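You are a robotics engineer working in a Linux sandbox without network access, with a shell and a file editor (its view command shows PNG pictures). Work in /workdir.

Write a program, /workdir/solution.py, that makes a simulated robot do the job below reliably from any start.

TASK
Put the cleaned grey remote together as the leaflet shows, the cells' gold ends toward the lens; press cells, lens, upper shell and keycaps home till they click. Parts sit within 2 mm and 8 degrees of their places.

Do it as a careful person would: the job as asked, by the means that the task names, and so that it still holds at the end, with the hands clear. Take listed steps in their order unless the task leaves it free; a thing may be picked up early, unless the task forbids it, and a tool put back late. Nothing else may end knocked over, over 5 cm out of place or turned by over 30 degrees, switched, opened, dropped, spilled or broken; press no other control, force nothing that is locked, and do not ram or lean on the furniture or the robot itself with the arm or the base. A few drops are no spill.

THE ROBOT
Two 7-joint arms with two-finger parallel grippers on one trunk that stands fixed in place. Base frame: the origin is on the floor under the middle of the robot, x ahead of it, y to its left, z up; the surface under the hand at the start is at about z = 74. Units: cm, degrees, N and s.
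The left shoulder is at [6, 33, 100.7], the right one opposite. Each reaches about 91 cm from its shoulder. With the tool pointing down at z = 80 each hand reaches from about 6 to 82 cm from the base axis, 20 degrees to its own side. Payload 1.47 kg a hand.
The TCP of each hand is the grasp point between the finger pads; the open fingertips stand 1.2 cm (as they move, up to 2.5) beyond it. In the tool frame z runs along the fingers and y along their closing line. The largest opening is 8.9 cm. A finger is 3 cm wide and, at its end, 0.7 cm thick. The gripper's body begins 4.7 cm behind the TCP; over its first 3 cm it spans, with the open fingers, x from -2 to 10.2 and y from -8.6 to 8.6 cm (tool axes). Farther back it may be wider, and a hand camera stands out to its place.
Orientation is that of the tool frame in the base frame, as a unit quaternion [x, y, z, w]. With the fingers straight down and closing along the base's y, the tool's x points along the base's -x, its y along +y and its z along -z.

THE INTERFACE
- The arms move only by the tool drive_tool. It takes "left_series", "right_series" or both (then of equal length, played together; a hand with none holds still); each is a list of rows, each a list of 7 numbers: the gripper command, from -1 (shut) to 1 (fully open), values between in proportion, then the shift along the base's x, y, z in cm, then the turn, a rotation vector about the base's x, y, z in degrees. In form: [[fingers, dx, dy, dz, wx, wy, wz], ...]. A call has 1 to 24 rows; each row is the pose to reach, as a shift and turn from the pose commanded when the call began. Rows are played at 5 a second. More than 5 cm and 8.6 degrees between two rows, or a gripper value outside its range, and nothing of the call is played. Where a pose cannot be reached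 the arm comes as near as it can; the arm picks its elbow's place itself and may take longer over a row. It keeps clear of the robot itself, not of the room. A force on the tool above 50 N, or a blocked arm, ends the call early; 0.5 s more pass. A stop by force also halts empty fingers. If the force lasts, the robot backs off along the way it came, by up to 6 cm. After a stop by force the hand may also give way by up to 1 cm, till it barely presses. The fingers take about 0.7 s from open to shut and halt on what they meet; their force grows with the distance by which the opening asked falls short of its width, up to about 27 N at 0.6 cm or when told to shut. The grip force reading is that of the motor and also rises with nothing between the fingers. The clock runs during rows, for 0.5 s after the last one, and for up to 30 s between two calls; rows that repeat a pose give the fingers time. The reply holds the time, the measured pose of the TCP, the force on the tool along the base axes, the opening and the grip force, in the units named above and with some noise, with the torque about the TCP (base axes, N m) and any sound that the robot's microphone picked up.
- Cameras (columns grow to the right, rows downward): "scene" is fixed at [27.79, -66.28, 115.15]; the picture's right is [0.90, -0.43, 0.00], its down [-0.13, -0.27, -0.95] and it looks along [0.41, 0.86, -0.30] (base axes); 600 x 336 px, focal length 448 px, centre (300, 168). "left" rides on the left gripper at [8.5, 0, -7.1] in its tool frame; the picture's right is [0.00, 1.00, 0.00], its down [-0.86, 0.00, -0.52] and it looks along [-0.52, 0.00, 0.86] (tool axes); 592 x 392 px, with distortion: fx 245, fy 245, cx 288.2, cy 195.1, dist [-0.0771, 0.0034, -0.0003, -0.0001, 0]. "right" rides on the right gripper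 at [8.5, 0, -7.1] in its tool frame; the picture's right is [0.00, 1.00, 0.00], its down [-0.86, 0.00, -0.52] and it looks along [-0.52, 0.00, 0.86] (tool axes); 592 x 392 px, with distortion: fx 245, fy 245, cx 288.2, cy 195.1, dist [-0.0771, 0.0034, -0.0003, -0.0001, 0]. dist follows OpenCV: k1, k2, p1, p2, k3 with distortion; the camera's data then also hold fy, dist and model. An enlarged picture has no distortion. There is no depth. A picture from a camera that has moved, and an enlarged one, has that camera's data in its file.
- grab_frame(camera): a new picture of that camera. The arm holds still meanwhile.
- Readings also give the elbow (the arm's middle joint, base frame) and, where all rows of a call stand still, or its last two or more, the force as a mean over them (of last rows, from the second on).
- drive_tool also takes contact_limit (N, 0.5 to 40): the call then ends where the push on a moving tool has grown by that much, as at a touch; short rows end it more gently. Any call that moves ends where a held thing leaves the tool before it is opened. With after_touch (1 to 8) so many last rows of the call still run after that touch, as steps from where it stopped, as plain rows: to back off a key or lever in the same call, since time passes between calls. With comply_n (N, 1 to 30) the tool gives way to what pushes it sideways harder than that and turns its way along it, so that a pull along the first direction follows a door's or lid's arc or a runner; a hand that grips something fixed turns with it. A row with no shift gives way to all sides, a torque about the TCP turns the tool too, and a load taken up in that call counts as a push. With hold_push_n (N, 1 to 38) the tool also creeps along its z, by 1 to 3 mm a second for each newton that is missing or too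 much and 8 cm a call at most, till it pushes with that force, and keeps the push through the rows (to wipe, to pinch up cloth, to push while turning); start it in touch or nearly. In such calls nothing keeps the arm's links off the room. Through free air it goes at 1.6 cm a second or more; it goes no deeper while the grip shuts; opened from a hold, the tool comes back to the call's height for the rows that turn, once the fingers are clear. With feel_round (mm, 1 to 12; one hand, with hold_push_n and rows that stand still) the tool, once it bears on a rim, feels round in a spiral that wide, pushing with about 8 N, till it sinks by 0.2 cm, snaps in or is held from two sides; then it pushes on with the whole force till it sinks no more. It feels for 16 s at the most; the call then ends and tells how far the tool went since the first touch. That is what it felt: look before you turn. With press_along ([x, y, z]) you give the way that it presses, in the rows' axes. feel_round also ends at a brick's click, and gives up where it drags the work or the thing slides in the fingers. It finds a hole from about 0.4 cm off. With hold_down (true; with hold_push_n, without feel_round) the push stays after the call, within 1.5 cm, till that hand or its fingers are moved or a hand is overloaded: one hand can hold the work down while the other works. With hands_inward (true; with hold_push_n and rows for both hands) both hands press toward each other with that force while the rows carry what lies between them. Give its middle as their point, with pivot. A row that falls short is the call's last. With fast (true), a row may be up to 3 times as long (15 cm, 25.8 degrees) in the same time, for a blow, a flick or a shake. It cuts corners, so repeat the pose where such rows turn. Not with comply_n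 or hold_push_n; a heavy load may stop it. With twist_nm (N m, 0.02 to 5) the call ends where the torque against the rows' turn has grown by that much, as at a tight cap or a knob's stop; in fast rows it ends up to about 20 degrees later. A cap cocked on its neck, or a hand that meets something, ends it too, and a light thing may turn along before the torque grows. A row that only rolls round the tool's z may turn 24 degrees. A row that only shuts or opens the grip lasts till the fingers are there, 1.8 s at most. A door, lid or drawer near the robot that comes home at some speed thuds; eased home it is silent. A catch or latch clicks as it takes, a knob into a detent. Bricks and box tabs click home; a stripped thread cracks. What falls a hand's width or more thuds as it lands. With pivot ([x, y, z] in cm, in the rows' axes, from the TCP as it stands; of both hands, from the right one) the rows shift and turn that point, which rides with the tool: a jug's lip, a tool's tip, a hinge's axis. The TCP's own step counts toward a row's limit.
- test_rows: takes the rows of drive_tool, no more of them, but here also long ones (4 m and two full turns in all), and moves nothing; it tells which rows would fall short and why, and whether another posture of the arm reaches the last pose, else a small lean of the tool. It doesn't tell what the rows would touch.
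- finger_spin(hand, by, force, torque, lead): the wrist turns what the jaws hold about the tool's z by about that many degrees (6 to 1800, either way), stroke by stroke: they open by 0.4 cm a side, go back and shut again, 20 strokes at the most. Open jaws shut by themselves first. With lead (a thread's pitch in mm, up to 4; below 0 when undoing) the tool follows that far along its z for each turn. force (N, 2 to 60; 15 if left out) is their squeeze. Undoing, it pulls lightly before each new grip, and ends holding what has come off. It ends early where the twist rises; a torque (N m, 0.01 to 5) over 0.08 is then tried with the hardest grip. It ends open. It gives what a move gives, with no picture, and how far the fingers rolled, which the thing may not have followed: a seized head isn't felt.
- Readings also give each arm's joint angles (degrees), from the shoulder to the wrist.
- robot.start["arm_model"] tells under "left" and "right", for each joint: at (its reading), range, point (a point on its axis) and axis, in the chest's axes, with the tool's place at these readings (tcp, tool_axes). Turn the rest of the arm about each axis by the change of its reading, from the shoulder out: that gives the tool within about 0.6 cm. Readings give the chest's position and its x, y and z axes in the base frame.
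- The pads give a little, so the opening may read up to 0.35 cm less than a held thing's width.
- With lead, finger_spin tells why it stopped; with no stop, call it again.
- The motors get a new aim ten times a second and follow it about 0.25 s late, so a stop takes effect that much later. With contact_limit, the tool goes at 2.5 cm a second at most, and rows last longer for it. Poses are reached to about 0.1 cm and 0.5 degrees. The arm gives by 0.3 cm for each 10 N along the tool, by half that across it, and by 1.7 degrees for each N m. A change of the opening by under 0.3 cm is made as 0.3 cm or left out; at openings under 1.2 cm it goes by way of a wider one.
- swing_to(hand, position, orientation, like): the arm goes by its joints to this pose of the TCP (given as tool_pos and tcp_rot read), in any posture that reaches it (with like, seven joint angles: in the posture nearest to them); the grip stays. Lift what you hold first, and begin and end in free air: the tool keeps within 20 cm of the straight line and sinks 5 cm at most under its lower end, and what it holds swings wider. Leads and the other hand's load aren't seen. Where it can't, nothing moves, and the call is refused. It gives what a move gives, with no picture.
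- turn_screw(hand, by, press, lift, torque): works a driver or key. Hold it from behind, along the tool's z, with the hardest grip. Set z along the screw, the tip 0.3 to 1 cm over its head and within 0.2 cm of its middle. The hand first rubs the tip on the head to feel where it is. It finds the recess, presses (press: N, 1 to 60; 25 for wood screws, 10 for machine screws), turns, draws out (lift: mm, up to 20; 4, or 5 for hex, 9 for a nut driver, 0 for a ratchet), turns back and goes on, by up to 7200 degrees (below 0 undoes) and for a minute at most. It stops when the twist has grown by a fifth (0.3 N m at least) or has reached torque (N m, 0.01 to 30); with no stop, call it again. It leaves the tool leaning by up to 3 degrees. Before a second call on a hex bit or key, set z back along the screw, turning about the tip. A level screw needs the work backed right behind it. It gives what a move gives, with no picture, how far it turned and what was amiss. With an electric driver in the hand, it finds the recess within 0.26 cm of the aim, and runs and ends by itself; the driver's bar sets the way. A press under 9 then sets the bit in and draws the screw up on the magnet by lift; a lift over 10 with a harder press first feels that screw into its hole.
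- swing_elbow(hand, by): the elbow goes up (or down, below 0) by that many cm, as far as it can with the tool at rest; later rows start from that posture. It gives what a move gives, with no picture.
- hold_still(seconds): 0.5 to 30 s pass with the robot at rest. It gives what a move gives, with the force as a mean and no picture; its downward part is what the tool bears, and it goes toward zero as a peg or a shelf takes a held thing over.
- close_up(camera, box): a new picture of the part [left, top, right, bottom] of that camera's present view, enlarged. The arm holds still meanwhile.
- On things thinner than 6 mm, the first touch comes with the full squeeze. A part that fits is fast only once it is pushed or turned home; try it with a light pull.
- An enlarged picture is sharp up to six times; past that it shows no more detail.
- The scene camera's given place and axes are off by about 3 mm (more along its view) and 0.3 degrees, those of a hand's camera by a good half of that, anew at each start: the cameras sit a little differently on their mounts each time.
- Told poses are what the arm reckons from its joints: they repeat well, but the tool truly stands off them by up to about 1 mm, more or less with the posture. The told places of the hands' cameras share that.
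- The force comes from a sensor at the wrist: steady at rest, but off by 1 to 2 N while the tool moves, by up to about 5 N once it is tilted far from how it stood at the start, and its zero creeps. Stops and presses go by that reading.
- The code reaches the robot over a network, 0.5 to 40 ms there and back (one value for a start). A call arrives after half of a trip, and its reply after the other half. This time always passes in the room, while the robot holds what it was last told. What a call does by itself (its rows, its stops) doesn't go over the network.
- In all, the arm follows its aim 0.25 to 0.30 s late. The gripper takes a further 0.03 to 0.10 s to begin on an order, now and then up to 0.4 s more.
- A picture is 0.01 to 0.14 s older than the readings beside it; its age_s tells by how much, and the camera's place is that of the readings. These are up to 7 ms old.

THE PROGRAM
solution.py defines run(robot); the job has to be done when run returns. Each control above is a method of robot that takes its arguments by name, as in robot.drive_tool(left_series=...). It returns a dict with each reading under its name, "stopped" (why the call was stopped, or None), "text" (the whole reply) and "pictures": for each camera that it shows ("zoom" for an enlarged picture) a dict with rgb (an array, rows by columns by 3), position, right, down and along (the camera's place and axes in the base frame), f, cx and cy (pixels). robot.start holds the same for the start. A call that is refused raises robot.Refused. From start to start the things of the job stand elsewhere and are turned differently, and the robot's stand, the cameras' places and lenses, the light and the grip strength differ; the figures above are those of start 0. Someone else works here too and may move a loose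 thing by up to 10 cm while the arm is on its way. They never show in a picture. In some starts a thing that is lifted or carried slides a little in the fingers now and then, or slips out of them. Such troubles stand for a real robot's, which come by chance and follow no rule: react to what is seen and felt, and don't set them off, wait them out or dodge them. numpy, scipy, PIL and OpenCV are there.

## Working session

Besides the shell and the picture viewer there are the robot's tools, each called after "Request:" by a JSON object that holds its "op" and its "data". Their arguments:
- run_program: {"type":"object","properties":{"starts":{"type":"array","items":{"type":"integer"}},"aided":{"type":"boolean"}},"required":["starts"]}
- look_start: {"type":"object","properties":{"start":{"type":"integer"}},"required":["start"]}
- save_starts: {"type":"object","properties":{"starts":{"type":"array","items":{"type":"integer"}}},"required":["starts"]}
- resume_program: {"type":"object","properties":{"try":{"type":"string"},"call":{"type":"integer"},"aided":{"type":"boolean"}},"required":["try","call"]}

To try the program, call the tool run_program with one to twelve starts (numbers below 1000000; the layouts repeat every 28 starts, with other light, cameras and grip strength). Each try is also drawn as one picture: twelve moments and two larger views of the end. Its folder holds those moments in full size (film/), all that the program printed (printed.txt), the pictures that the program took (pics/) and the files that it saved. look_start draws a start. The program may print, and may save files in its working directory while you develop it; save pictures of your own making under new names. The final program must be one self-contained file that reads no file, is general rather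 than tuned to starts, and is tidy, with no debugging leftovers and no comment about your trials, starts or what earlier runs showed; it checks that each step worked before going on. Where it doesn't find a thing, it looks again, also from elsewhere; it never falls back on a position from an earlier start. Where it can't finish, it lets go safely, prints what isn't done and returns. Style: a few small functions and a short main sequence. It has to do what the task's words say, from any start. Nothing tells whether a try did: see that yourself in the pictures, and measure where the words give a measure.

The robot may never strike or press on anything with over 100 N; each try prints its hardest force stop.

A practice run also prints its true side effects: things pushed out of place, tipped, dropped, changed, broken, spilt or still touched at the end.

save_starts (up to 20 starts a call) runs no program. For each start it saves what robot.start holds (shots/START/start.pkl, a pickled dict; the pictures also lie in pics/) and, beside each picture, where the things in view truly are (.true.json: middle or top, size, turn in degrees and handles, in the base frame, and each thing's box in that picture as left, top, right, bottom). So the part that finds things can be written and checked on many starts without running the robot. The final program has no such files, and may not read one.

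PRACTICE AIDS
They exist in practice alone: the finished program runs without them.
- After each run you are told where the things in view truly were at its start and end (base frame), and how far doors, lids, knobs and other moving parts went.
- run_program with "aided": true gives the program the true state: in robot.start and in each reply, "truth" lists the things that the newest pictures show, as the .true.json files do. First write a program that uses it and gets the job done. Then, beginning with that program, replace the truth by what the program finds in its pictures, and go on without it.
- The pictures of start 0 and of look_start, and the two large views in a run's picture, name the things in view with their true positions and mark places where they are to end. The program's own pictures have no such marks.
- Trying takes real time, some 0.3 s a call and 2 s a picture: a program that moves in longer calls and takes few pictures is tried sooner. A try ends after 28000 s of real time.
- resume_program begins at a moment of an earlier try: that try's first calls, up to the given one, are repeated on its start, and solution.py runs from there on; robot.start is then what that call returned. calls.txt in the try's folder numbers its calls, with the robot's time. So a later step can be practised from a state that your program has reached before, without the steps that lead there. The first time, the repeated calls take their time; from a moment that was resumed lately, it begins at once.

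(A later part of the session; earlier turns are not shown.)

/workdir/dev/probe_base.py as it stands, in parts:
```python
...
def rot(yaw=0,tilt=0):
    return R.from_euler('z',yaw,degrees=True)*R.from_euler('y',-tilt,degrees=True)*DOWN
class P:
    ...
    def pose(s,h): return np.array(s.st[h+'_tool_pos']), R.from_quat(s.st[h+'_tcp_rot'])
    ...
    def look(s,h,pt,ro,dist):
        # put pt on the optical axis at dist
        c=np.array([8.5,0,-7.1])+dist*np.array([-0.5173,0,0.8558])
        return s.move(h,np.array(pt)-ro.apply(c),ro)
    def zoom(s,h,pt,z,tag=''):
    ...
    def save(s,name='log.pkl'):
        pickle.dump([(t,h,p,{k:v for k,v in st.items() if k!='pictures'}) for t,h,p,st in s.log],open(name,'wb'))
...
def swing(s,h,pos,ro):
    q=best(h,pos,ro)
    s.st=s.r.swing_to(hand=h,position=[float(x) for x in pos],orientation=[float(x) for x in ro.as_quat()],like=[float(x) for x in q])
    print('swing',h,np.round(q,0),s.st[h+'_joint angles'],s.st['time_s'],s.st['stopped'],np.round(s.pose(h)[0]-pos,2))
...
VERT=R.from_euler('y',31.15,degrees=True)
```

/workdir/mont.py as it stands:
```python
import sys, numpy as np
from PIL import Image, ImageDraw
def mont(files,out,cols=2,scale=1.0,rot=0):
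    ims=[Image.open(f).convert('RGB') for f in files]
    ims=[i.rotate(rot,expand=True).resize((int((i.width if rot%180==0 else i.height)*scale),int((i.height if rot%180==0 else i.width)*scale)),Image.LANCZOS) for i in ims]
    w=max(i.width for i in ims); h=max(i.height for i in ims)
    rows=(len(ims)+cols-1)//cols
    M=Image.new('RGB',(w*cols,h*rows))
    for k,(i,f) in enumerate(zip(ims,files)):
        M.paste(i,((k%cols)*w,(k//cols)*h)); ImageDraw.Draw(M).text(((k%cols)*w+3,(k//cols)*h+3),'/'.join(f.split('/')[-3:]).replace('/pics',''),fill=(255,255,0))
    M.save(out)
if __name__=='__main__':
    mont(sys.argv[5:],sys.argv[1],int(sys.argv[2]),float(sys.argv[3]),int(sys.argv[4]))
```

View /tmp/a.png

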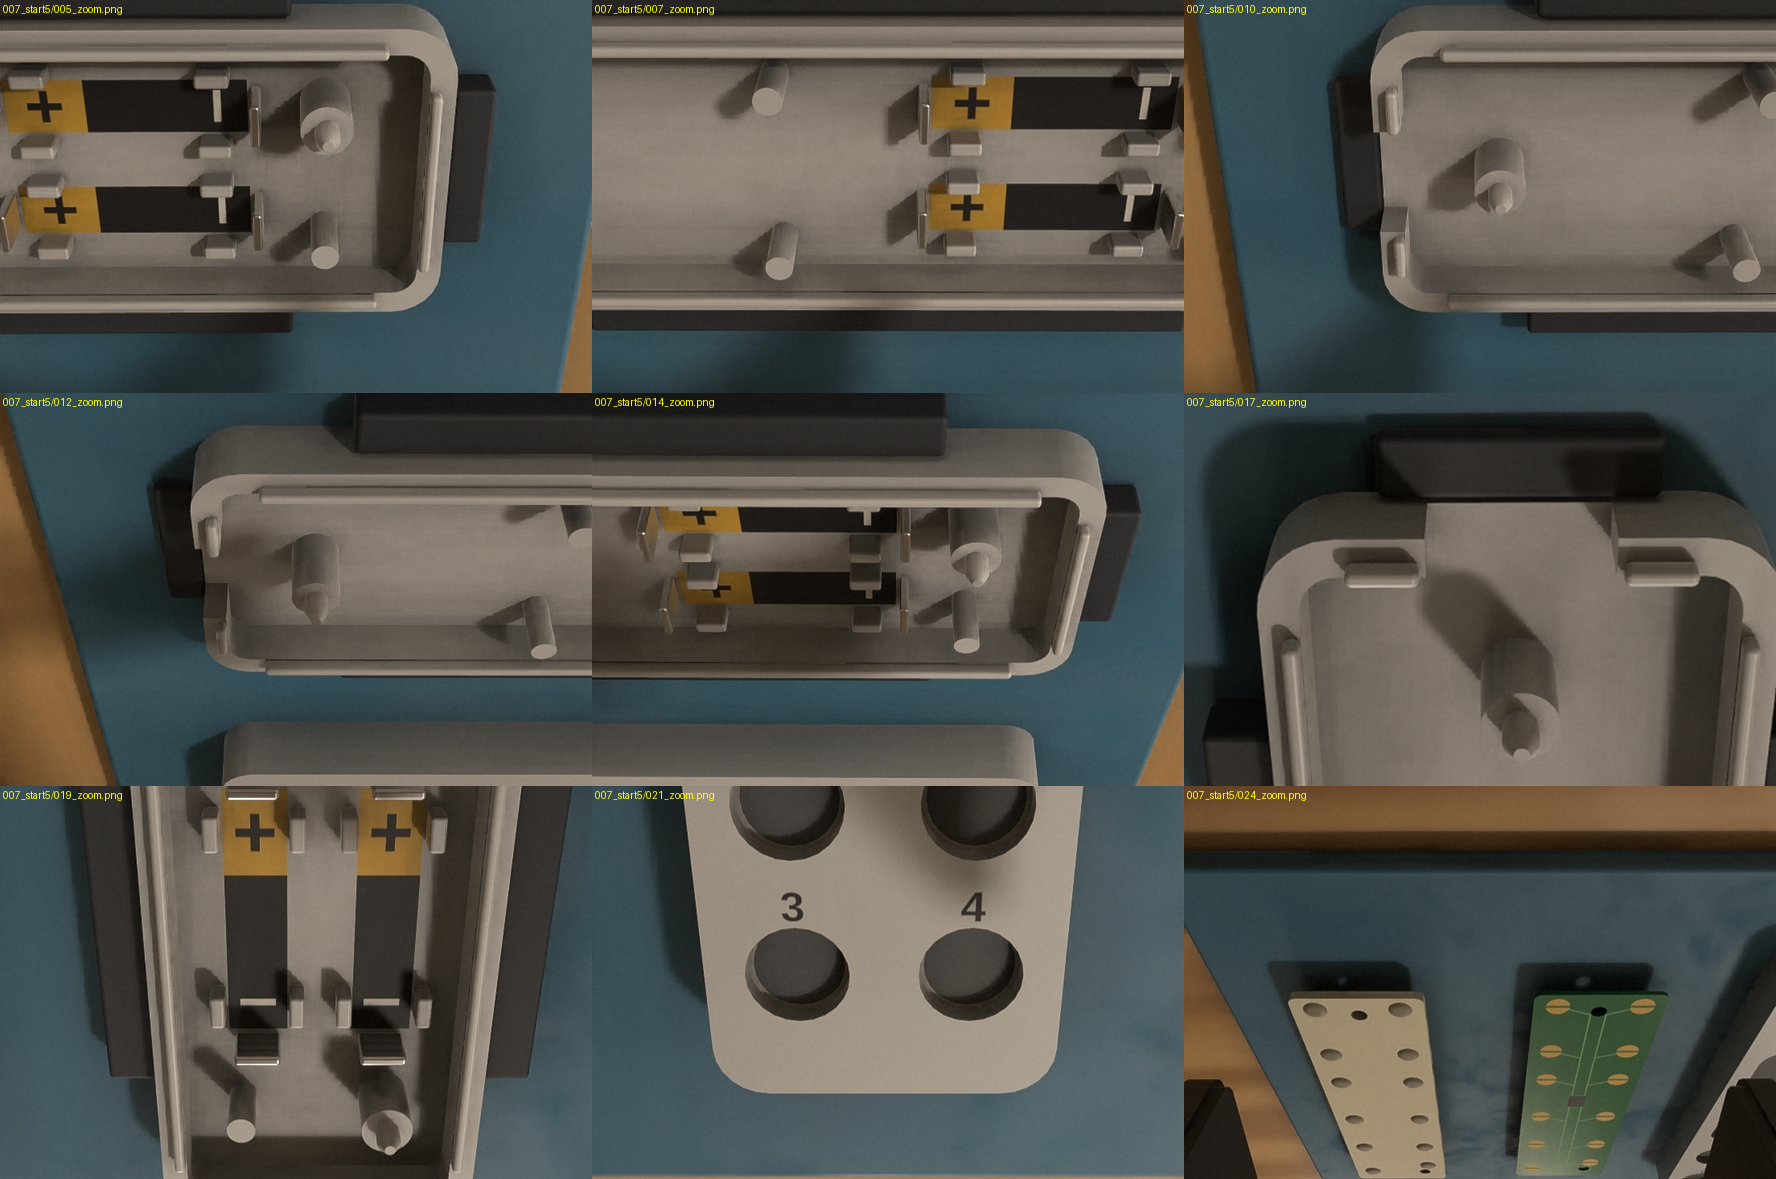

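View /tmp/b.png

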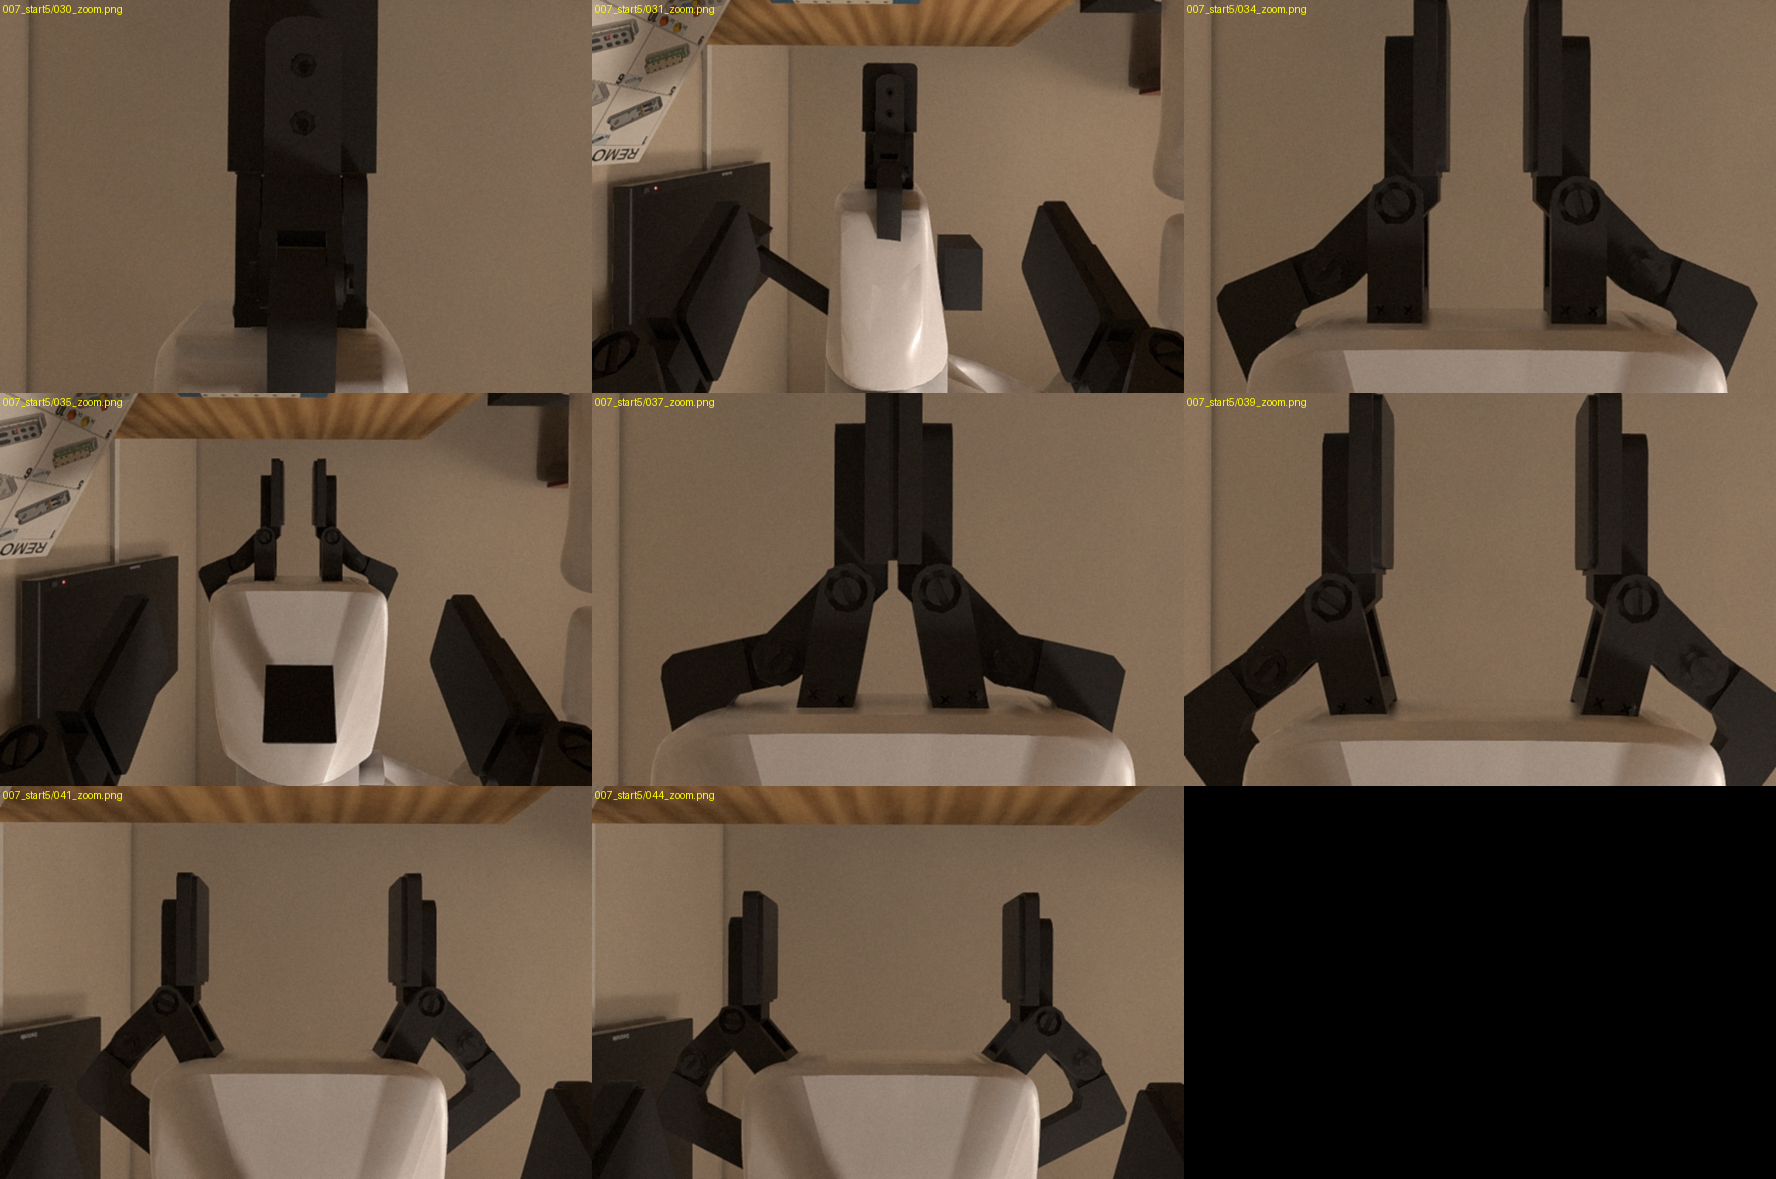

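```bash
cd /workdir; cat dev/kin.py dev/probe_base.py > solution.py; cat >> solution.py <<'E'
def run(robot):
    p=P(robot)
    T=robot.start['truth']
    print(type(T), str(T)[:600])
    T=T['things'] if isinstance(T,dict) else T
    p.swing('right',[45,-25,100],rot(180,0))
    for t in T:
        if any(k in t['name'] for k in ('lens','long green','orange')) or ('white' in t['name'] and t['tilt']) or ('cell' in t['name'] and t['tilt']>60):
            c=np.array(t['centre'])
            for yaw in (180,100):
                ro=rot(yaw,0)*(VERT if yaw==180 else R.identity())
                p.look('right',c,ro,17); p.zoom('right',c,6,t['name'])
    p.save()
E
```

```text
(no output)
```

Request:
{"op": "run_program", "data": {"starts": [2,3,15], "aided": true}}

```text
start 2: the program ran to its end; ended at 26 s after 17 calls; force stops 0; side effects: none; picture: runs/008_start2/film.png
truly, at the start (base frame, cm): green circuit board middle [67.0, 28.0, 75.7], turned -90.0 degrees; cream key mat middle [67.0, 36.0, 75.7], turned -90.0 degrees; black and gold cell middle [72.0, -8.6, 75.4], turned -32.0 degrees; black and gold cell middle [78.4, -1.0, 75.4], turned -107.0 degrees; dark red lens middle [55.3, -20.1, 75.3], turned 114.0 degrees; upper remote shell middle [67.0, 19.8, 75.6], turned -90.0 degrees; round red keycap middle [59.0, -2.5, 75.5], turned -90.0 degrees; round black keycap middle [64.0, -6.5, 75.5], turned -90.0 degrees; long blue keycap middle [72.7, -1.0, 75.5], turned -71.0 degrees; long green keycap middle [69.7, -23.3, 74.6], turned 97.0 degrees; square orange keycap middle [59.0, -11.0, 75.5], turned -90.0 degrees; square yellow keycap middle [64.0, 2.0, 75.5], turned -90.0 degrees; round white keycap middle [59.0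, 2.0, 75.5], turned -90.0 degrees; round white keycap middle [68.2, -2.0, 75.5], turned -90.0 degrees; round white keycap middle [64.5, -11.0, 75.5], turned -90.0 degrees; round white keycap middle [75.4, -22.8, 74.8], turned -9.0 degrees
truly, at the end (base frame, cm): green circuit board middle [67.0, 28.0, 75.7], turned -90.0 degrees; cream key mat middle [67.0, 36.0, 75.7], turned -90.0 degrees; black and gold cell middle [72.0, -8.6, 75.4], turned -32.0 degrees; black and gold cell middle [78.4, -1.0, 75.4], turned -107.0 degrees; dark red lens middle [55.3, -20.1, 75.3], turned 114.0 degrees; upper remote shell middle [67.0, 19.8, 75.6], turned -90.0 degrees; round red keycap middle [59.0, -2.5, 75.5], turned -90.0 degrees; round black keycap middle [64.0, -6.5, 75.5], turned -90.0 degrees; long blue keycap middle [72.7, -1.0, 75.5], turned -71.0 degrees; long green keycap middle [69.7, -23.3, 74.6], turned 97.0 degrees; square orange keycap middle [59.0, -11.0, 75.5], turned -90.0 degrees; square yellow keycap middle [64.0, 2.0, 75.5], turned -90.0 degrees; round white keycap middle [59.0, 2.0, 75.5], turned -90.0 degrees; round white keycap middle [68.2, -2.0, 75.5], turned -90.0 degrees; round white keycap middle [64.5, -11.0, 75.5], turned -90.0 degrees; round white keycap middle [75.4, -22.8, 74.8], turned -9.0 degrees
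<class 'list'> [{'name': 'green circuit board', 'centre': [67.0, 28.0, 75.7], 'size': [4.4, 15.0, 0.2], 'yaw': -90.0, 'tilt': 0, 'foot_top_z': [75.6, 75.8]}, {'name': 'cream key mat', 'centre': [67.0, 36.0, 75.7], 'size': [4.4, 15.0, 0.3], 'yaw': -90.0, 'tilt': 0, 'foot_top_z': [75.6, 75.9]}, {'name': 'black and gold cell', 'centre': [72.0, -8.6, 75.4], 'size': [1.0, 4.4, 1.0], 'yaw': -32.0, 'tilt': 0, 'foot_top_z': [74.9, 75.9]}, {'name': 'black and gold cell', 'centre': [78.4, -1.0, 75.4], 'size': [1.0, 4.4, 1.0], 'yaw': -107.0, 'tilt': 0, 'foot_top_z': [74.9, 75.9]}, {'name': 'dark red lens', 'centre': [5
swing right [ 12. -15.   0. 127.   0.  68.  12.] [11.7, -14.8, -0.1, 126.9, -0.2, 67.9, 11.6] 3.7 None [ 0.02 -0.01 -0.03]
move right [ 51.7  -20.1   81.83] err [-0.03 -0.03  0.09] [ 0.3  0.  -0.2] None [6.9, 9.0, 2.0, 140.1, -88.6, 4.6, 96.4] [0.0, 0.3, -0.4] 8.88
zoom dark red lens 5.97 times; it has an f, cx and cy of its own
move right [ 55.35 -20.39  82.75] err [-0.04  0.02 -0.07] [0.2 0.  0.1] None [2.5, 18.6, 12.3, 118.4, -5.5, 43.5, 98.2] [0.0, 0.2, -0.1] 8.88
zoom dark red lens 5.97 times; it has an f, cx and cy of its own
move right [ 66.1  -23.3   81.13] err [ 0.02 -0.01  0.  ] [-0.2 -0.3 -0.2] None [3.4, 27.8, 1.2, 118.5, -53.0, 3.8, 56.6] [0.2, 0.0, 0.2] 8.88
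zoom long green keycap 5.98 times; it has an f, cx and cy of its own
move right [ 69.75 -23.59  82.05] err [ 0.08  0.04 -0.03] [-0. -0. -0.] None [3.0, 43.3, 7.6, 79.3, -6.2, 57.8, 91.8] [-0.2, 0.0, 0.1] 8.88
zoom long green keycap 5.97 times; it has an f, cx and cy of its own
move right [ 55.4  -11.    82.03] err [-0.02 -0.06  0.06] [ 0.  -0.4  0.4] None [21.5, 16.9, -0.1, 129.4, -70.0, 11.5, 87.9] [0.4, 0.1, 0.0] 8.88
zoom square orange keycap 5.98 times; it has an f, cx and cy of its own
move right [ 59.05 -11.29  82.95] err [-0.04  0.02  0.01] [ 0.6  0.1 -0. ] None [13.7, 28.8, 9.6, 101.9, -5.3, 49.6, 105.6] [-0.5, -0.3, 0.1] 8.88
zoom square orange keycap 5.98 times; it has an f, cx and cy of its own
move right [ 71.8  -22.8   81.33] err [ 0.   -0.01 -0.01] [-0.  -0.1 -0.3] None [-0.5, 35.6, 7.5, 106.0, -43.1, 10.2, 45.4] [0.3, 0.1, -0.3] 8.88
zoom round white keycap 5.97 times; it has an f, cx and cy of its own
move right [ 75.45 -23.09  82.25] err [-0.05  0.13 -0.01] [-0.   0.2 -0.1] None [5.5, 58.6, 5.8, 51.7, -5.3, 69.9, 90.4] [-0.2, 0.0, -0.2] 8.88
zoom round white keycap 5.98 times; it has an f, cx and cy of its own

start 3: the program ran to its end; ended at 25 s after 17 calls; force stops 0; side effects: none; picture: runs/008_start3/film.png
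truly, at the start (base frame, cm): green circuit board middle [57.0, 33.0, 75.7], turned -90.0 degrees; cream key mat middle [57.0, 41.0, 75.7], turned -90.0 degrees; black and gold cell middle [65.0, -10.1, 75.4], turned -83.0 degrees; black and gold cell middle [63.4, -12.4, 75.4], turned -118.0 degrees; dark red lens middle [64.4, -17.9, 74.4], turned 170.0 degrees; upper remote shell middle [57.0, 24.8, 75.6], turned -90.0 degrees; round red keycap middle [49.0, 2.5, 75.5], turned -90.0 degrees; round black keycap middle [54.0, -1.5, 75.5], turned -90.0 degrees; long blue keycap middle [67.7, 7.6, 75.5], turned 65.0 degrees; long green keycap middle [70.8, -15.1, 74.7], turned 61.0 degrees; square orange keycap middle [49.0, -6.0, 75.5], turned -90.0 degrees; square yellow keycap middle [54.0, 7.0, 75.5], turned -90.0 degrees; round white keycap middle [49.0, 7.0, 75.5], turned -90.0 degrees; round white keycap middle [58.2, 3.0, 75.5], turned -90.0 degrees; round white keycap middle [54.5, -6.0, 75.5], turned -90.0 degrees; round white keycap middle [63.2, -2.5, 75.5], turned 79.0 degrees
truly, at the end (base frame, cm): green circuit board middle [57.0, 33.0, 75.7], turned -90.0 degrees; cream key mat middle [57.0, 41.0, 75.7], turned -90.0 degrees; black and gold cell middle [65.0, -10.1, 75.4], turned -83.0 degrees; black and gold cell middle [63.4, -12.4, 75.4], turned -118.0 degrees; dark red lens middle [64.4, -17.9, 74.4], turned 170.0 degrees; upper remote shell middle [57.0, 24.8, 75.6], turned -90.0 degrees; round red keycap middle [49.0, 2.5, 75.5], turned -90.0 degrees; round black keycap middle [54.0, -1.5, 75.5], turned -90.0 degrees; long blue keycap middle [67.7, 7.6, 75.5], turned 65.0 degrees; long green keycap middle [70.8, -15.1, 74.7], turned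 61.0 degrees; square orange keycap middle [49.0, -6.0, 75.5], turned -90.0 degrees; square yellow keycap middle [54.0, 7.0, 75.5], turned -90.0 degrees; round white keycap middle [49.0, 7.0, 75.5], turned -90.0 degrees; round white keycap middle [58.2, 3.0, 75.5], turned -90.0 degrees; round white keycap middle [54.5, -6.0, 75.5], turned -90.0 degrees; round white keycap middle [63.2, -2.5, 75.5], turned 79.0 degrees
<class 'list'> [{'name': 'green circuit board', 'centre': [57.0, 33.0, 75.7], 'size': [4.4, 15.0, 0.2], 'yaw': -90.0, 'tilt': 0, 'foot_top_z': [75.6, 75.8]}, {'name': 'cream key mat', 'centre': [57.0, 41.0, 75.7], 'size': [4.4, 15.0, 0.3], 'yaw': -90.0, 'tilt': 0, 'foot_top_z': [75.6, 75.9]}, {'name': 'black and gold cell', 'centre': [65.0, -10.1, 75.4], 'size': [1.0, 4.4, 1.0], 'yaw': -83.0, 'tilt': 90, 'foot_top_z': [74.9, 75.9]}, {'name': 'black and gold cell', 'centre': [63.4, -12.4, 75.4], 'size': [1.0, 4.4, 1.0], 'yaw': -118.0, 'tilt': 52, 'foot_top_z': [74.7, 76.1]}, {'name': 'dark red lens', 'centre'
swing right [ 12. -15.   0. 127.   0.  68.  12.] [12.6, -14.9, -1.0, 127.0, -0.2, 67.8, 11.8] 3.7 None [ 0.   -0.03 -0.02]
move right [ 61.4  -10.1   81.93] err [-0.03 -0.02  0.03] [ 0.1  0.3 -0.1] None [30.0, 25.2, -9.6, 119.7, -47.3, 9.7, 67.7] [0.4, 0.0, 0.2] 8.88
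zoom black and gold cell 5.97 times; it has an f, cx and cy of its own
move right [ 65.05 -10.39  82.85] err [ 0.04  0.07 -0.01] [-0.3 -0.2  0.3] None [22.8, 39.9, -2.2, 83.4, 1.2, 56.7, 100.2] [0.0, -0.4, -0.1] 8.88
zoom black and gold cell 5.97 times; it has an f, cx and cy of its own
move right [ 60.8  -17.9   80.93] err [-0.08  0.03  0.02] [-0.   0.   0.1] None [28.6, 23.1, -17.9, 127.4, -49.7, 0.3, 63.5] [0.2, -0.2, 0.0] 8.88
zoom dark red lens 5.98 times; it has an f, cx and cy of its own
move right [ 64.45 -18.19  81.85] err [ 0.08 -0.03  0.05] [ 0.   0.4 -0.2] None [15.6, 35.2, -1.8, 92.8, 1.4, 52.4, 93.4] [0.1, 0.1, -0.1] 8.88
zoom dark red lens 5.98 times; it has an f, cx and cy of its own
move right [ 67.2  -15.1   81.23] err [-0.05  0.04 -0.02] [0.1 0.  0.1] None [20.3, 31.2, -6.3, 112.9, -38.7, 7.6, 53.0] [0.1, 0.0, 0.2] 8.88
zoom long green keycap 5.97 times; it has an f, cx and cy of its own
move right [ 70.85 -15.39  82.15] err [ 0.05 -0.02 -0.01] [-0.2 -0.3 -0.3] None [17.1, 49.4, -3.0, 68.3, 2.4, 62.3, 94.4] [0.0, -0.1, -0.2] 8.88
zoom long green keycap 5.97 times; it has an f, cx and cy of its own
move right [45.4  -6.   82.03] err [-0.04 -0.06 -0.09] [-0.2  0.  -0.1] None [44.4, 8.5, -9.5, 139.8, -70.8, 17.1, 101.5] [0.3, 0.4, -0.1] 8.88
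zoom square orange keycap 5.98 times; it has an f, cx and cy of its own
move right [49.05 -6.29 82.95] err [0.05 0.05 0.03] [ 0.1  0.1 -0. ] None [34.1, 17.6, -2.4, 118.7, 1.2, 43.8, 111.0] [0.3, 0.3, -0.1] 8.88
zoom square orange keycap 5.97 times; it has an f, cx and cy of its own

start 15: the program ran to its end; ended at 26 s after 17 calls; force stops 0; side effects: none; picture: runs/008_start15/film.png
truly, at the start (base frame, cm): green circuit board middle [57.0, 28.0, 75.7], turned -90.0 degrees; cream key mat middle [57.0, 36.0, 75.7], turned -90.0 degrees; black and gold cell middle [52.4, -20.7, 75.4], turned -54.0 degrees; black and gold cell middle [60.6, -17.9, 75.4], turned 46.0 degrees; dark red lens middle [46.5, -22.3, 74.4], turned 159.0 degrees; upper remote shell middle [57.0, 19.8, 75.6], turned -90.0 degrees; round red keycap middle [49.0, -2.5, 75.5], turned -90.0 degrees; round black keycap middle [54.0, -6.5, 75.5], turned -90.0 degrees; long blue keycap middle [67.6, -16.3, 75.5], turned -176.0 degrees; long green keycap middle [68.1, -2.3, 75.5], turned 26.0 degrees; square orange keycap middle [49.0, -11.0, 75.5], turned -90.0 degrees; square yellow keycap middle [54.0, 2.0, 75.5], turned -90.0 degrees; round white keycap middle [49.0, 2.0, 75.5], turned -90.0 degrees; round white keycap middle [58.2, -2.0, 75.5], turned -90.0 degrees; round white keycap middle [54.5, -11.0, 75.5], turned -90.0 degrees; round white keycap middle [71.2, -20.4, 74.6], turned 13.0 degrees
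truly, at the end (base frame, cm): green circuit board middle [57.0, 28.0, 75.7], turned -90.0 degrees; cream key mat middle [57.0, 36.0, 75.7], turned -90.0 degrees; black and gold cell middle [52.4, -20.7, 75.4], turned -54.0 degrees; black and gold cell middle [60.6, -17.9, 75.4], turned 46.0 degrees; dark red lens middle [46.5, -22.3, 74.4], turned 159.0 degrees; upper remote shell middle [57.0, 19.8, 75.6], turned -90.0 degrees; round red keycap middle [49.0, -2.5, 75.5], turned -90.0 degrees; round black keycap middle [54.0, -6.5, 75.5], turned -90.0 degrees; long blue keycap middle [67.6, -16.3, 75.5], turned -176.0 degrees; long green keycap middle [68.1, -2.3, 75.5], turned 26.0 degrees; square orange keycap middle [49.0, -11.0, 75.5], turned -90.0 degrees; square yellow keycap middle [54.0, 2.0, 75.5], turned -90.0 degrees; round white keycap middle [49.0, 2.0, 75.5], turned -90.0 degrees; round white keycap middle [58.2, -2.0, 75.5], turned -90.0 degrees; round white keycap middle [54.5, -11.0, 75.5], turned -90.0 degrees; round white keycap middle [71.2, -20.4, 74.6], turned 13.0 degrees
<class 'list'> [{'name': 'green circuit board', 'centre': [57.0, 28.0, 75.7], 'size': [4.4, 15.0, 0.2], 'yaw': -90.0, 'tilt': 0, 'foot_top_z': [75.6, 75.8]}, {'name': 'cream key mat', 'centre': [57.0, 36.0, 75.7], 'size': [4.4, 15.0, 0.3], 'yaw': -90.0, 'tilt': 0, 'foot_top_z': [75.6, 75.9]}, {'name': 'black and gold cell', 'centre': [52.4, -20.7, 75.4], 'size': [1.0, 4.4, 1.0], 'yaw': -54.0, 'tilt': 0, 'foot_top_z': [74.9, 75.9]}, {'name': 'black and gold cell', 'centre': [60.6, -17.9, 75.4], 'size': [1.0, 4.4, 1.0], 'yaw': 46.0, 'tilt': 0, 'foot_top_z': [74.9, 75.9]}, {'name': 'dark red lens', 'centre': [4
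swing right [ 12. -15.   0. 127.   0.  68.  12.] [13.8, -14.7, -2.1, 126.7, -0.5, 68.1, 11.9] 3.8 None [ 0.03 -0.03 -0.01]
move right [ 42.9  -22.3   80.93] err [-0.1   0.04  0.  ] [ 0.  -0.3 -0.1] None [-66.1, -19.6, 80.4, 166.9, -34.0, -17.2, 54.6] [0.0, 0.1, -0.4] 8.88
zoom dark red lens 5.97 times; it has an f, cx and cy of its own
move right [ 46.55 -22.59  81.85] err [ 0.03  0.02 -0.01] [-0.   0.2 -0. ] None [-48.0, 10.8, 61.9, 138.1, -15.5, 38.0, 105.9] [0.1, 0.2, -0.4] 8.88
zoom dark red lens 5.97 times; it has an f, cx and cy of its own
move right [64.5  -2.3  82.03] err [ 0.05 -0.02  0.03] [-0.   0.3  0.1] None [-6.0, 43.6, 43.4, 100.4, -77.9, 39.4, 82.9] [-0.1, -0.4, -0.4] 8.88
zoom long green keycap 5.97 times; it has an f, cx and cy of its own
move right [68.15 -2.59 82.95] err [-0.05  0.02 -0.07] [-0.3 -0.   0.1] None [6.2, 61.8, 41.7, 55.5, -37.8, 74.3, 120.9] [-0.3, -0.1, 0.1] 8.88
zoom long green keycap 5.97 times; it has an f, cx and cy of its own
move right [ 45.4  -11.    82.03] err [-0.02 -0.01  0.04] [0.2 0.  0.1] None [-26.0, 7.5, 54.0, 144.4, -83.7, 19.2, 104.7] [0.0, 0.1, -0.4] 8.88
zoom square orange keycap 5.97 times; it has an f, cx and cy of its own
move right [ 49.05 -11.29  82.95] err [0.02 0.06 0.02] [-0.1  0.1 -0. ] None [-26.7, 23.9, 55.9, 123.1, -27.5, 46.5, 126.5] [-0.6, 0.1, -0.1] 8.88
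zoom square orange keycap 5.97 times; it has an f, cx and cy of its own
move right [ 67.6  -20.4   81.13] err [ 0.05 -0.02  0.04] [-0.1  0.2 -0. ] None [-27.2, 38.8, 40.9, 110.0, -79.9, 24.6, 71.4] [0.4, 0.2, -0.3] 8.88
zoom round white keycap 5.98 times; it has an f, cx and cy of its own
move right [ 71.25 -20.69  82.05] err [ 0.03 -0.08  0.01] [ 0.2  0.  -0.3] None [-13.6, 54.6, 39.6, 70.2, -34.2, 66.7, 107.4] [-0.3, 0.0, -0.1] 8.88
zoom round white keycap 5.97 times; it has an f, cx and cy of its own
```

```bash
cd /workdir; python3 mont.py /tmp/a.png 4 0.8 0 runs/008_start2/pics/*zoom.png runs/008_start3/pics/*zoom.png runs/008_start15/pics/*zoom.png
```

```text
(no output)
```

View /tmp/a.png

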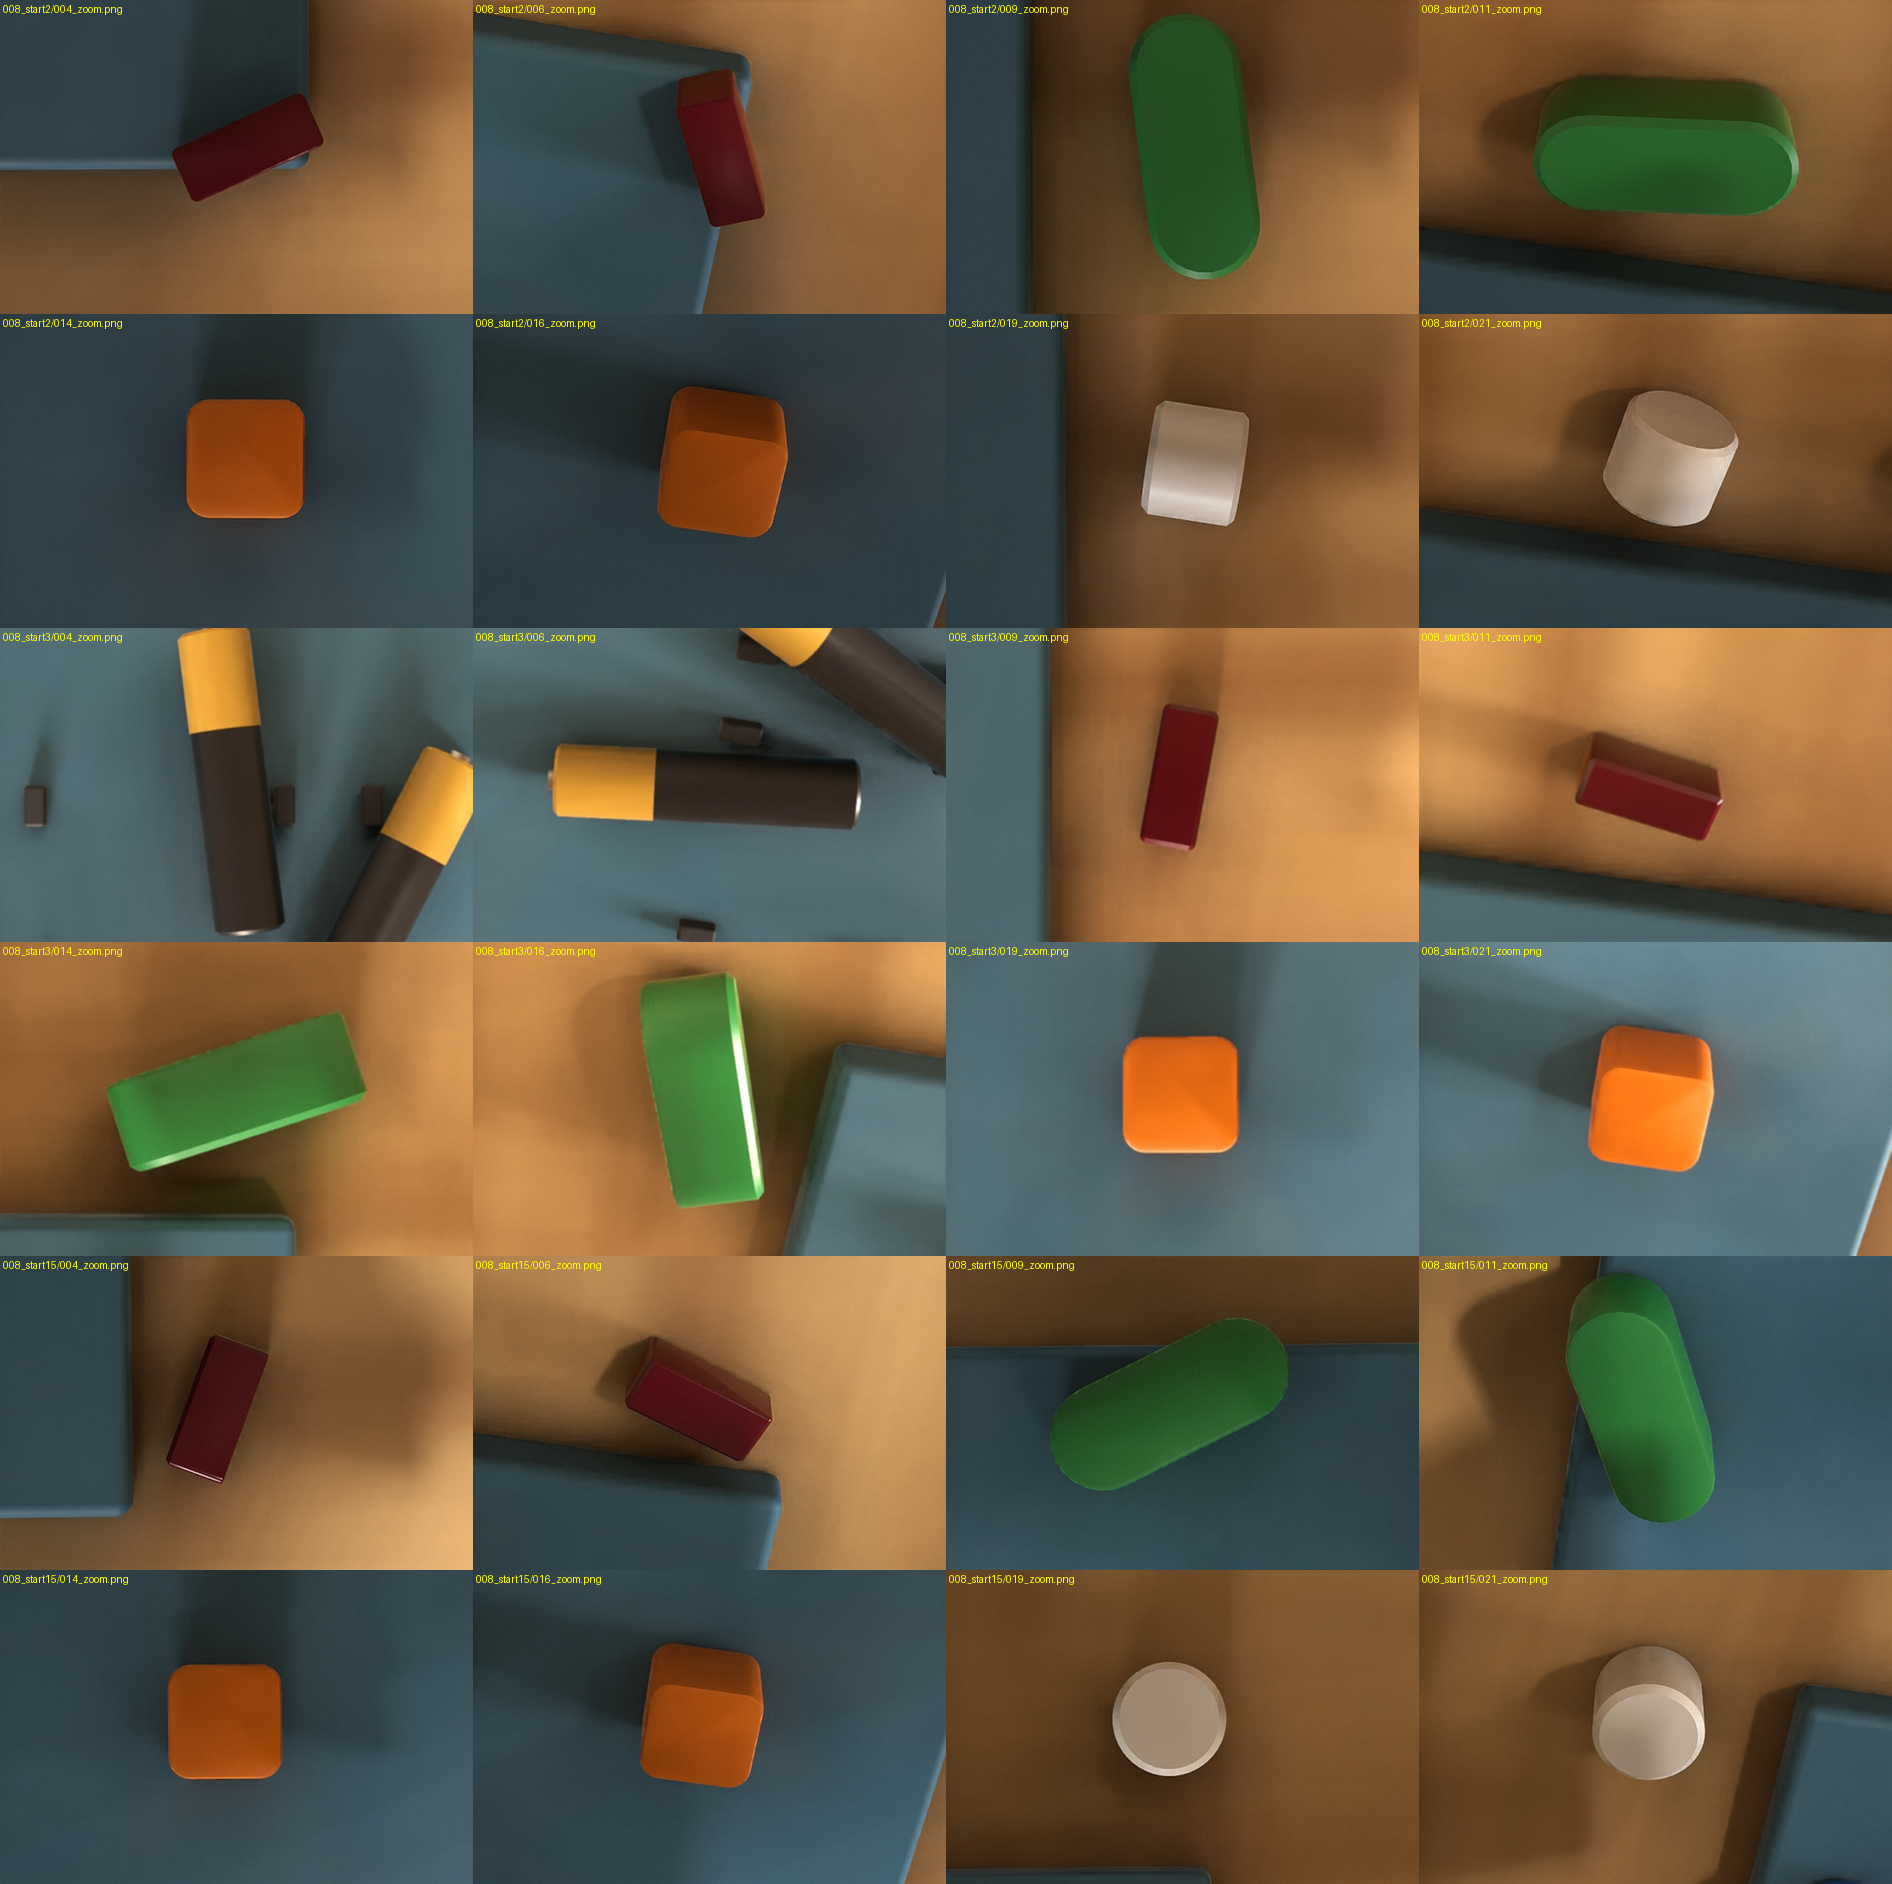

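```bash
cd /workdir; cat runs/007_start5/pics/030_zoom.json; echo; cat runs/007_start5/pics/017_zoom.json; echo; cat dev/kin.py dev/probe_base.py > solution.py; cat >> solution.py <<'E'
import time
def run(robot):
    p=P(robot); h='right'
    t=time.time()
    p.swing(h,[40,-15,82],rot(180,0))
    def go(rows,**kw):
        t=time.time()
        r=robot.drive_tool(right_series=[[float(x) for x in a] for a in rows],**kw); p.st=r
        print(np.round(rows[-1],2),kw,'->',r['right_tool_pos'],np.round((R.from_quat(r['right_tcp_rot'])*rot(180,0).inv()).as_rotvec(degrees=True),2),r['right_contact_force'],r['right_opening'],r['stopped'],r['time_s'],round(time.time()-t,1))
        return r
    for d in ([0,0,0],[0,0,0],[.05,0,0],[.05,0,0],[.05,0,0],[-.05,0,0],[0,.03,0],[0,.03,0],[0,-.03,0],[0,0,-.03],[0,0,-.03],[2,0,0],[-2,0,0],[0,2,0],[0,-2,0],[0,0,-2],[0,0,2],[0,0,0]):
        go([[1,*d,0,0,0]])
    for g in (1,0.6,0.3,0,-0.3,-0.6,-0.8,-1):
        go([[g,0,0,0,0,0,0]]*2)
        z=p.pose(h)[0][2]
        go([[g,0,0,77.0-z,0,0,0]] if z<82 else [[g,0,0,(77-z)/2,0,0,0],[g,0,0,77-z,0,0,0]])
        r=go([[g,0,0,-0.15*k,0,0,0] for k in range(1,16)],contact_limit=3)
        if g==1: print(r['text'])
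        r=robot.hold_still(seconds=0.5); print('   hold',r['right_tool_pos'],r['right_contact_force'],r['right_opening'])
        go([[g,0,0,1.5,0,0,0]])
    r=robot.test_rows(right_series=[[1,10,0,0,0,0,0],[1,50,0,0,0,0,0]]); print(r)
    r=robot.test_rows(right_series=[[1,10,0,0,0,0,0],[1,20,0,0,0,0,0]]); print(r)
    go([[1,0,0,4,0,0,0]])
    print({k:v for k,v in p.st.items() if k not in('text','truth')})
E
```

```text
{"position": [50.04, -17.05, 97.02], "right": [-1.0, 0.0007, -0.0005], "down": [-0.0005, -0.0061, 1.0], "along": [0.0007, 1.0, 0.0061], "f": 969.7, "cx": 293.9, "cy": 200.2, "age_s": 0.091}
{"position": [72.89, 10.46, 90.09], "right": [-0.0005, -1.0, 0.0033], "down": [-0.8542, 0.0022, 0.52], "along": [-0.52, -0.0026, -0.8541], "f": 1461.7, "cx": 304.3, "cy": 269.3, "age_s": 0.092}
```

Request:
{"op": "run_program", "data": {"starts": [5], "aided": true}}

```text
start 5: the program ran to its end; ended at 67 s after 62 calls; force stops 0; side effects: none; picture: runs/009_start5/film.png
truly, at the start (base frame, cm): green circuit board middle [57.0, 28.0, 75.7], turned -90.0 degrees; cream key mat middle [57.0, 36.0, 75.7], turned -90.0 degrees; black and gold cell middle [66.0, -13.8, 75.4], turned -86.0 degrees; black and gold cell middle [73.0, -25.0, 74.5], turned 121.0 degrees; dark red lens middle [54.3, -20.4, 75.3], turned -145.0 degrees; upper remote shell middle [57.0, 19.8, 75.6], turned -90.0 degrees; round red keycap middle [49.0, -2.5, 75.5], turned -90.0 degrees; round black keycap middle [54.0, -6.5, 75.5], turned -90.0 degrees; long blue keycap middle [63.0, 2.0, 75.5], turned -90.0 degrees; long green keycap middle [66.5, -2.7, 75.5], turned -49.0 degrees; square orange keycap middle [49.0, -11.0, 75.5], turned -90.0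 degrees; square yellow keycap middle [54.0, 2.0, 75.5], turned -90.0 degrees; round white keycap middle [49.0, 2.0, 75.5], turned -90.0 degrees; round white keycap middle [58.2, -2.0, 75.5], turned -90.0 degrees; round white keycap middle [54.5, -11.0, 75.5], turned -90.0 degrees; round white keycap middle [63.1, -7.9, 75.5], turned 141.0 degrees
truly, at the end (base frame, cm): green circuit board middle [57.0, 28.0, 75.7], turned -90.0 degrees; cream key mat middle [57.0, 36.0, 75.7], turned -90.0 degrees; black and gold cell middle [66.0, -13.8, 75.4], turned -86.0 degrees; black and gold cell middle [73.0, -25.0, 74.5], turned 121.0 degrees; dark red lens middle [54.3, -20.4, 75.3], turned -145.0 degrees; upper remote shell middle [57.0, 19.8, 75.6], turned -90.0 degrees; round red keycap middle [49.0, -2.5, 75.5], turned -90.0 degrees; round black keycap middle [54.0, -6.5, 75.5], turned -90.0 degrees; long blue keycap middle [63.0, 2.0, 75.5], turned -90.0 degrees; long green keycap middle [66.5, -2.7, 75.5], turned -49.0 degrees; square orange keycap middle [49.0, -11.0, 75.5], turned -90.0 degrees; square yellow keycap middle [54.0, 2.0, 75.5], turned -90.0 degrees; round white keycap middle [49.0, 2.0, 75.5], turned -90.0 degrees; round white keycap middle [58.2, -2.0, 75.5], turned -90.0 degrees; round white keycap middle [54.5, -11.0, 75.5], turned -90.0 degrees; round white keycap middle [63.1, -7.9, 75.5], turned 141.0 degrees
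 remote shell', 'centre': [57.0, 19.8, 75.6], 'size': [5.8, 17.6, 1.5], 'yaw': -90.0, 'tilt': 0, 'foot_top_z': [74.9, 76.4]}, {'name': 'round red keycap', 'centre': [49.0, -2.5, 75.5], 'size': [1.6, 1.6, 1.3], 'yaw': -90.0, 'tilt': 0, 'foot_top_z': [74.9, 76.2]}, {'name': 'round black keycap', 'centre': [54.0, -6.5, 75.5], 'size': [1.6, 1.6, 1.3], 'yaw': -90.0, 'tilt': 0, 'foot_top_z': [74.9, 76.2]}, {'name': 'long blue keycap', 'centre': [63.0, 2.0, 75.5], 'size': [1.5, 3.6, 1.3], 'yaw': -90.0, 'tilt': 0, 'foot_top_z': [74.9, 76.2]}, {'name': 'long green keycap', 'centre': [66.5, -2.7, 75.5], 'size': [1.5, 3.6, 1.3], 'yaw': -49.0, 'tilt': 0, 'foot_top_z': [74.9, 76.2]}, {'name': 'square orange keycap', 'centre': [49.0, -11.0, 75.5], 'size': [1.6, 1.6, 1.3], 'yaw': -90.0, 'tilt': 0, 'foot_top_z': [74.9, 76.2]}, {'name': 'square yellow keycap', 'centre': [54.0, 2.0, 75.5], 'size': [1.6, 1.6, 1.3], 'yaw': -90.0, 'tilt': 0, 'foot_top_z': [74.9, 76.2]}, {'name': 'round white keycap', 'centre': [49.0, 2.0, 75.5], 'size': [1.6, 1.6, 1.3], 'yaw': -90.0, 'tilt': 0, 'foot_top_z': [74.9, 76.2]}, {'name': 'round white keycap', 'centre': [58.2, -2.0, 75.5], 'size': [1.6, 1.6, 1.3], 'yaw': -90.0, 'tilt': 0, 'foot_top_z': [74.9, 76.2]}, {'name': 'round white keycap', 'centre': [54.5, -11.0, 75.5], 'size': [1.6, 1.6, 1.3], 'yaw': -90.0, 'tilt': 0, 'foot_top_z': [74.9, 76.2]}, {'name': 'round white keycap', 'centre': [63.1, -7.9, 75.5], 'size': [1.6, 1.6, 1.3], 'yaw': 141.0, 'tilt': 0, 'foot_top_z': [74.9, 76.2]}], 'pictures': {}}
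[1 0 0 4 0 0 0] {} -> [40.1, -14.97, 81.96] [-0.11  0.11  0.23] [0.0, 0.3, 0.0] 8.88 None 67.0 1.0
{'stopped': None, 'time_s': 67.0, 'left_tool_pos': [40.47, 22.41, 106.35], 'left_tcp_rot': [0.0, 1.0, 0.0, 0.0], 'left_contact_force': [0.2, 0.3, 0.1], 'left_ft_torque': [-0.03, 0.01, 0.0], 'left_opening': 8.88, 'left_gripper_force': 0.0, 'left_joint angles': [70.1, -32.5, -40.1, 122.7, -20.4, 83.7, -143.0], 'left_elbow': [5.0, 45.79, 127.59], 'right_tool_pos': [40.1, -14.97, 81.96], 'right_tcp_rot': [1.0, 0.002, -0.001, 0.001], 'right_contact_force': [0.0, 0.3, 0.0], 'right_ft_torque': [-0.04, 0.0, 0.0], 'right_opening': 8.88, 'right_gripper_force': 0.1, 'right_joint angles': [27.6, -0.8, 0.3, 145.4, -0.1, 35.5, 27.8], 'right_elbow': [10.31, -30.71, 130.1], "right joints allow a turn about the tool's z of": [140.0, -200.0], 'chest position': [-0.01, -0.01, 100.69], 'chest axes': [[1.0, 0.0, 0.0], [0.0, 1.0, 0.0], [0.0, 0.0, 1.0]], 'pictures': {}}
```

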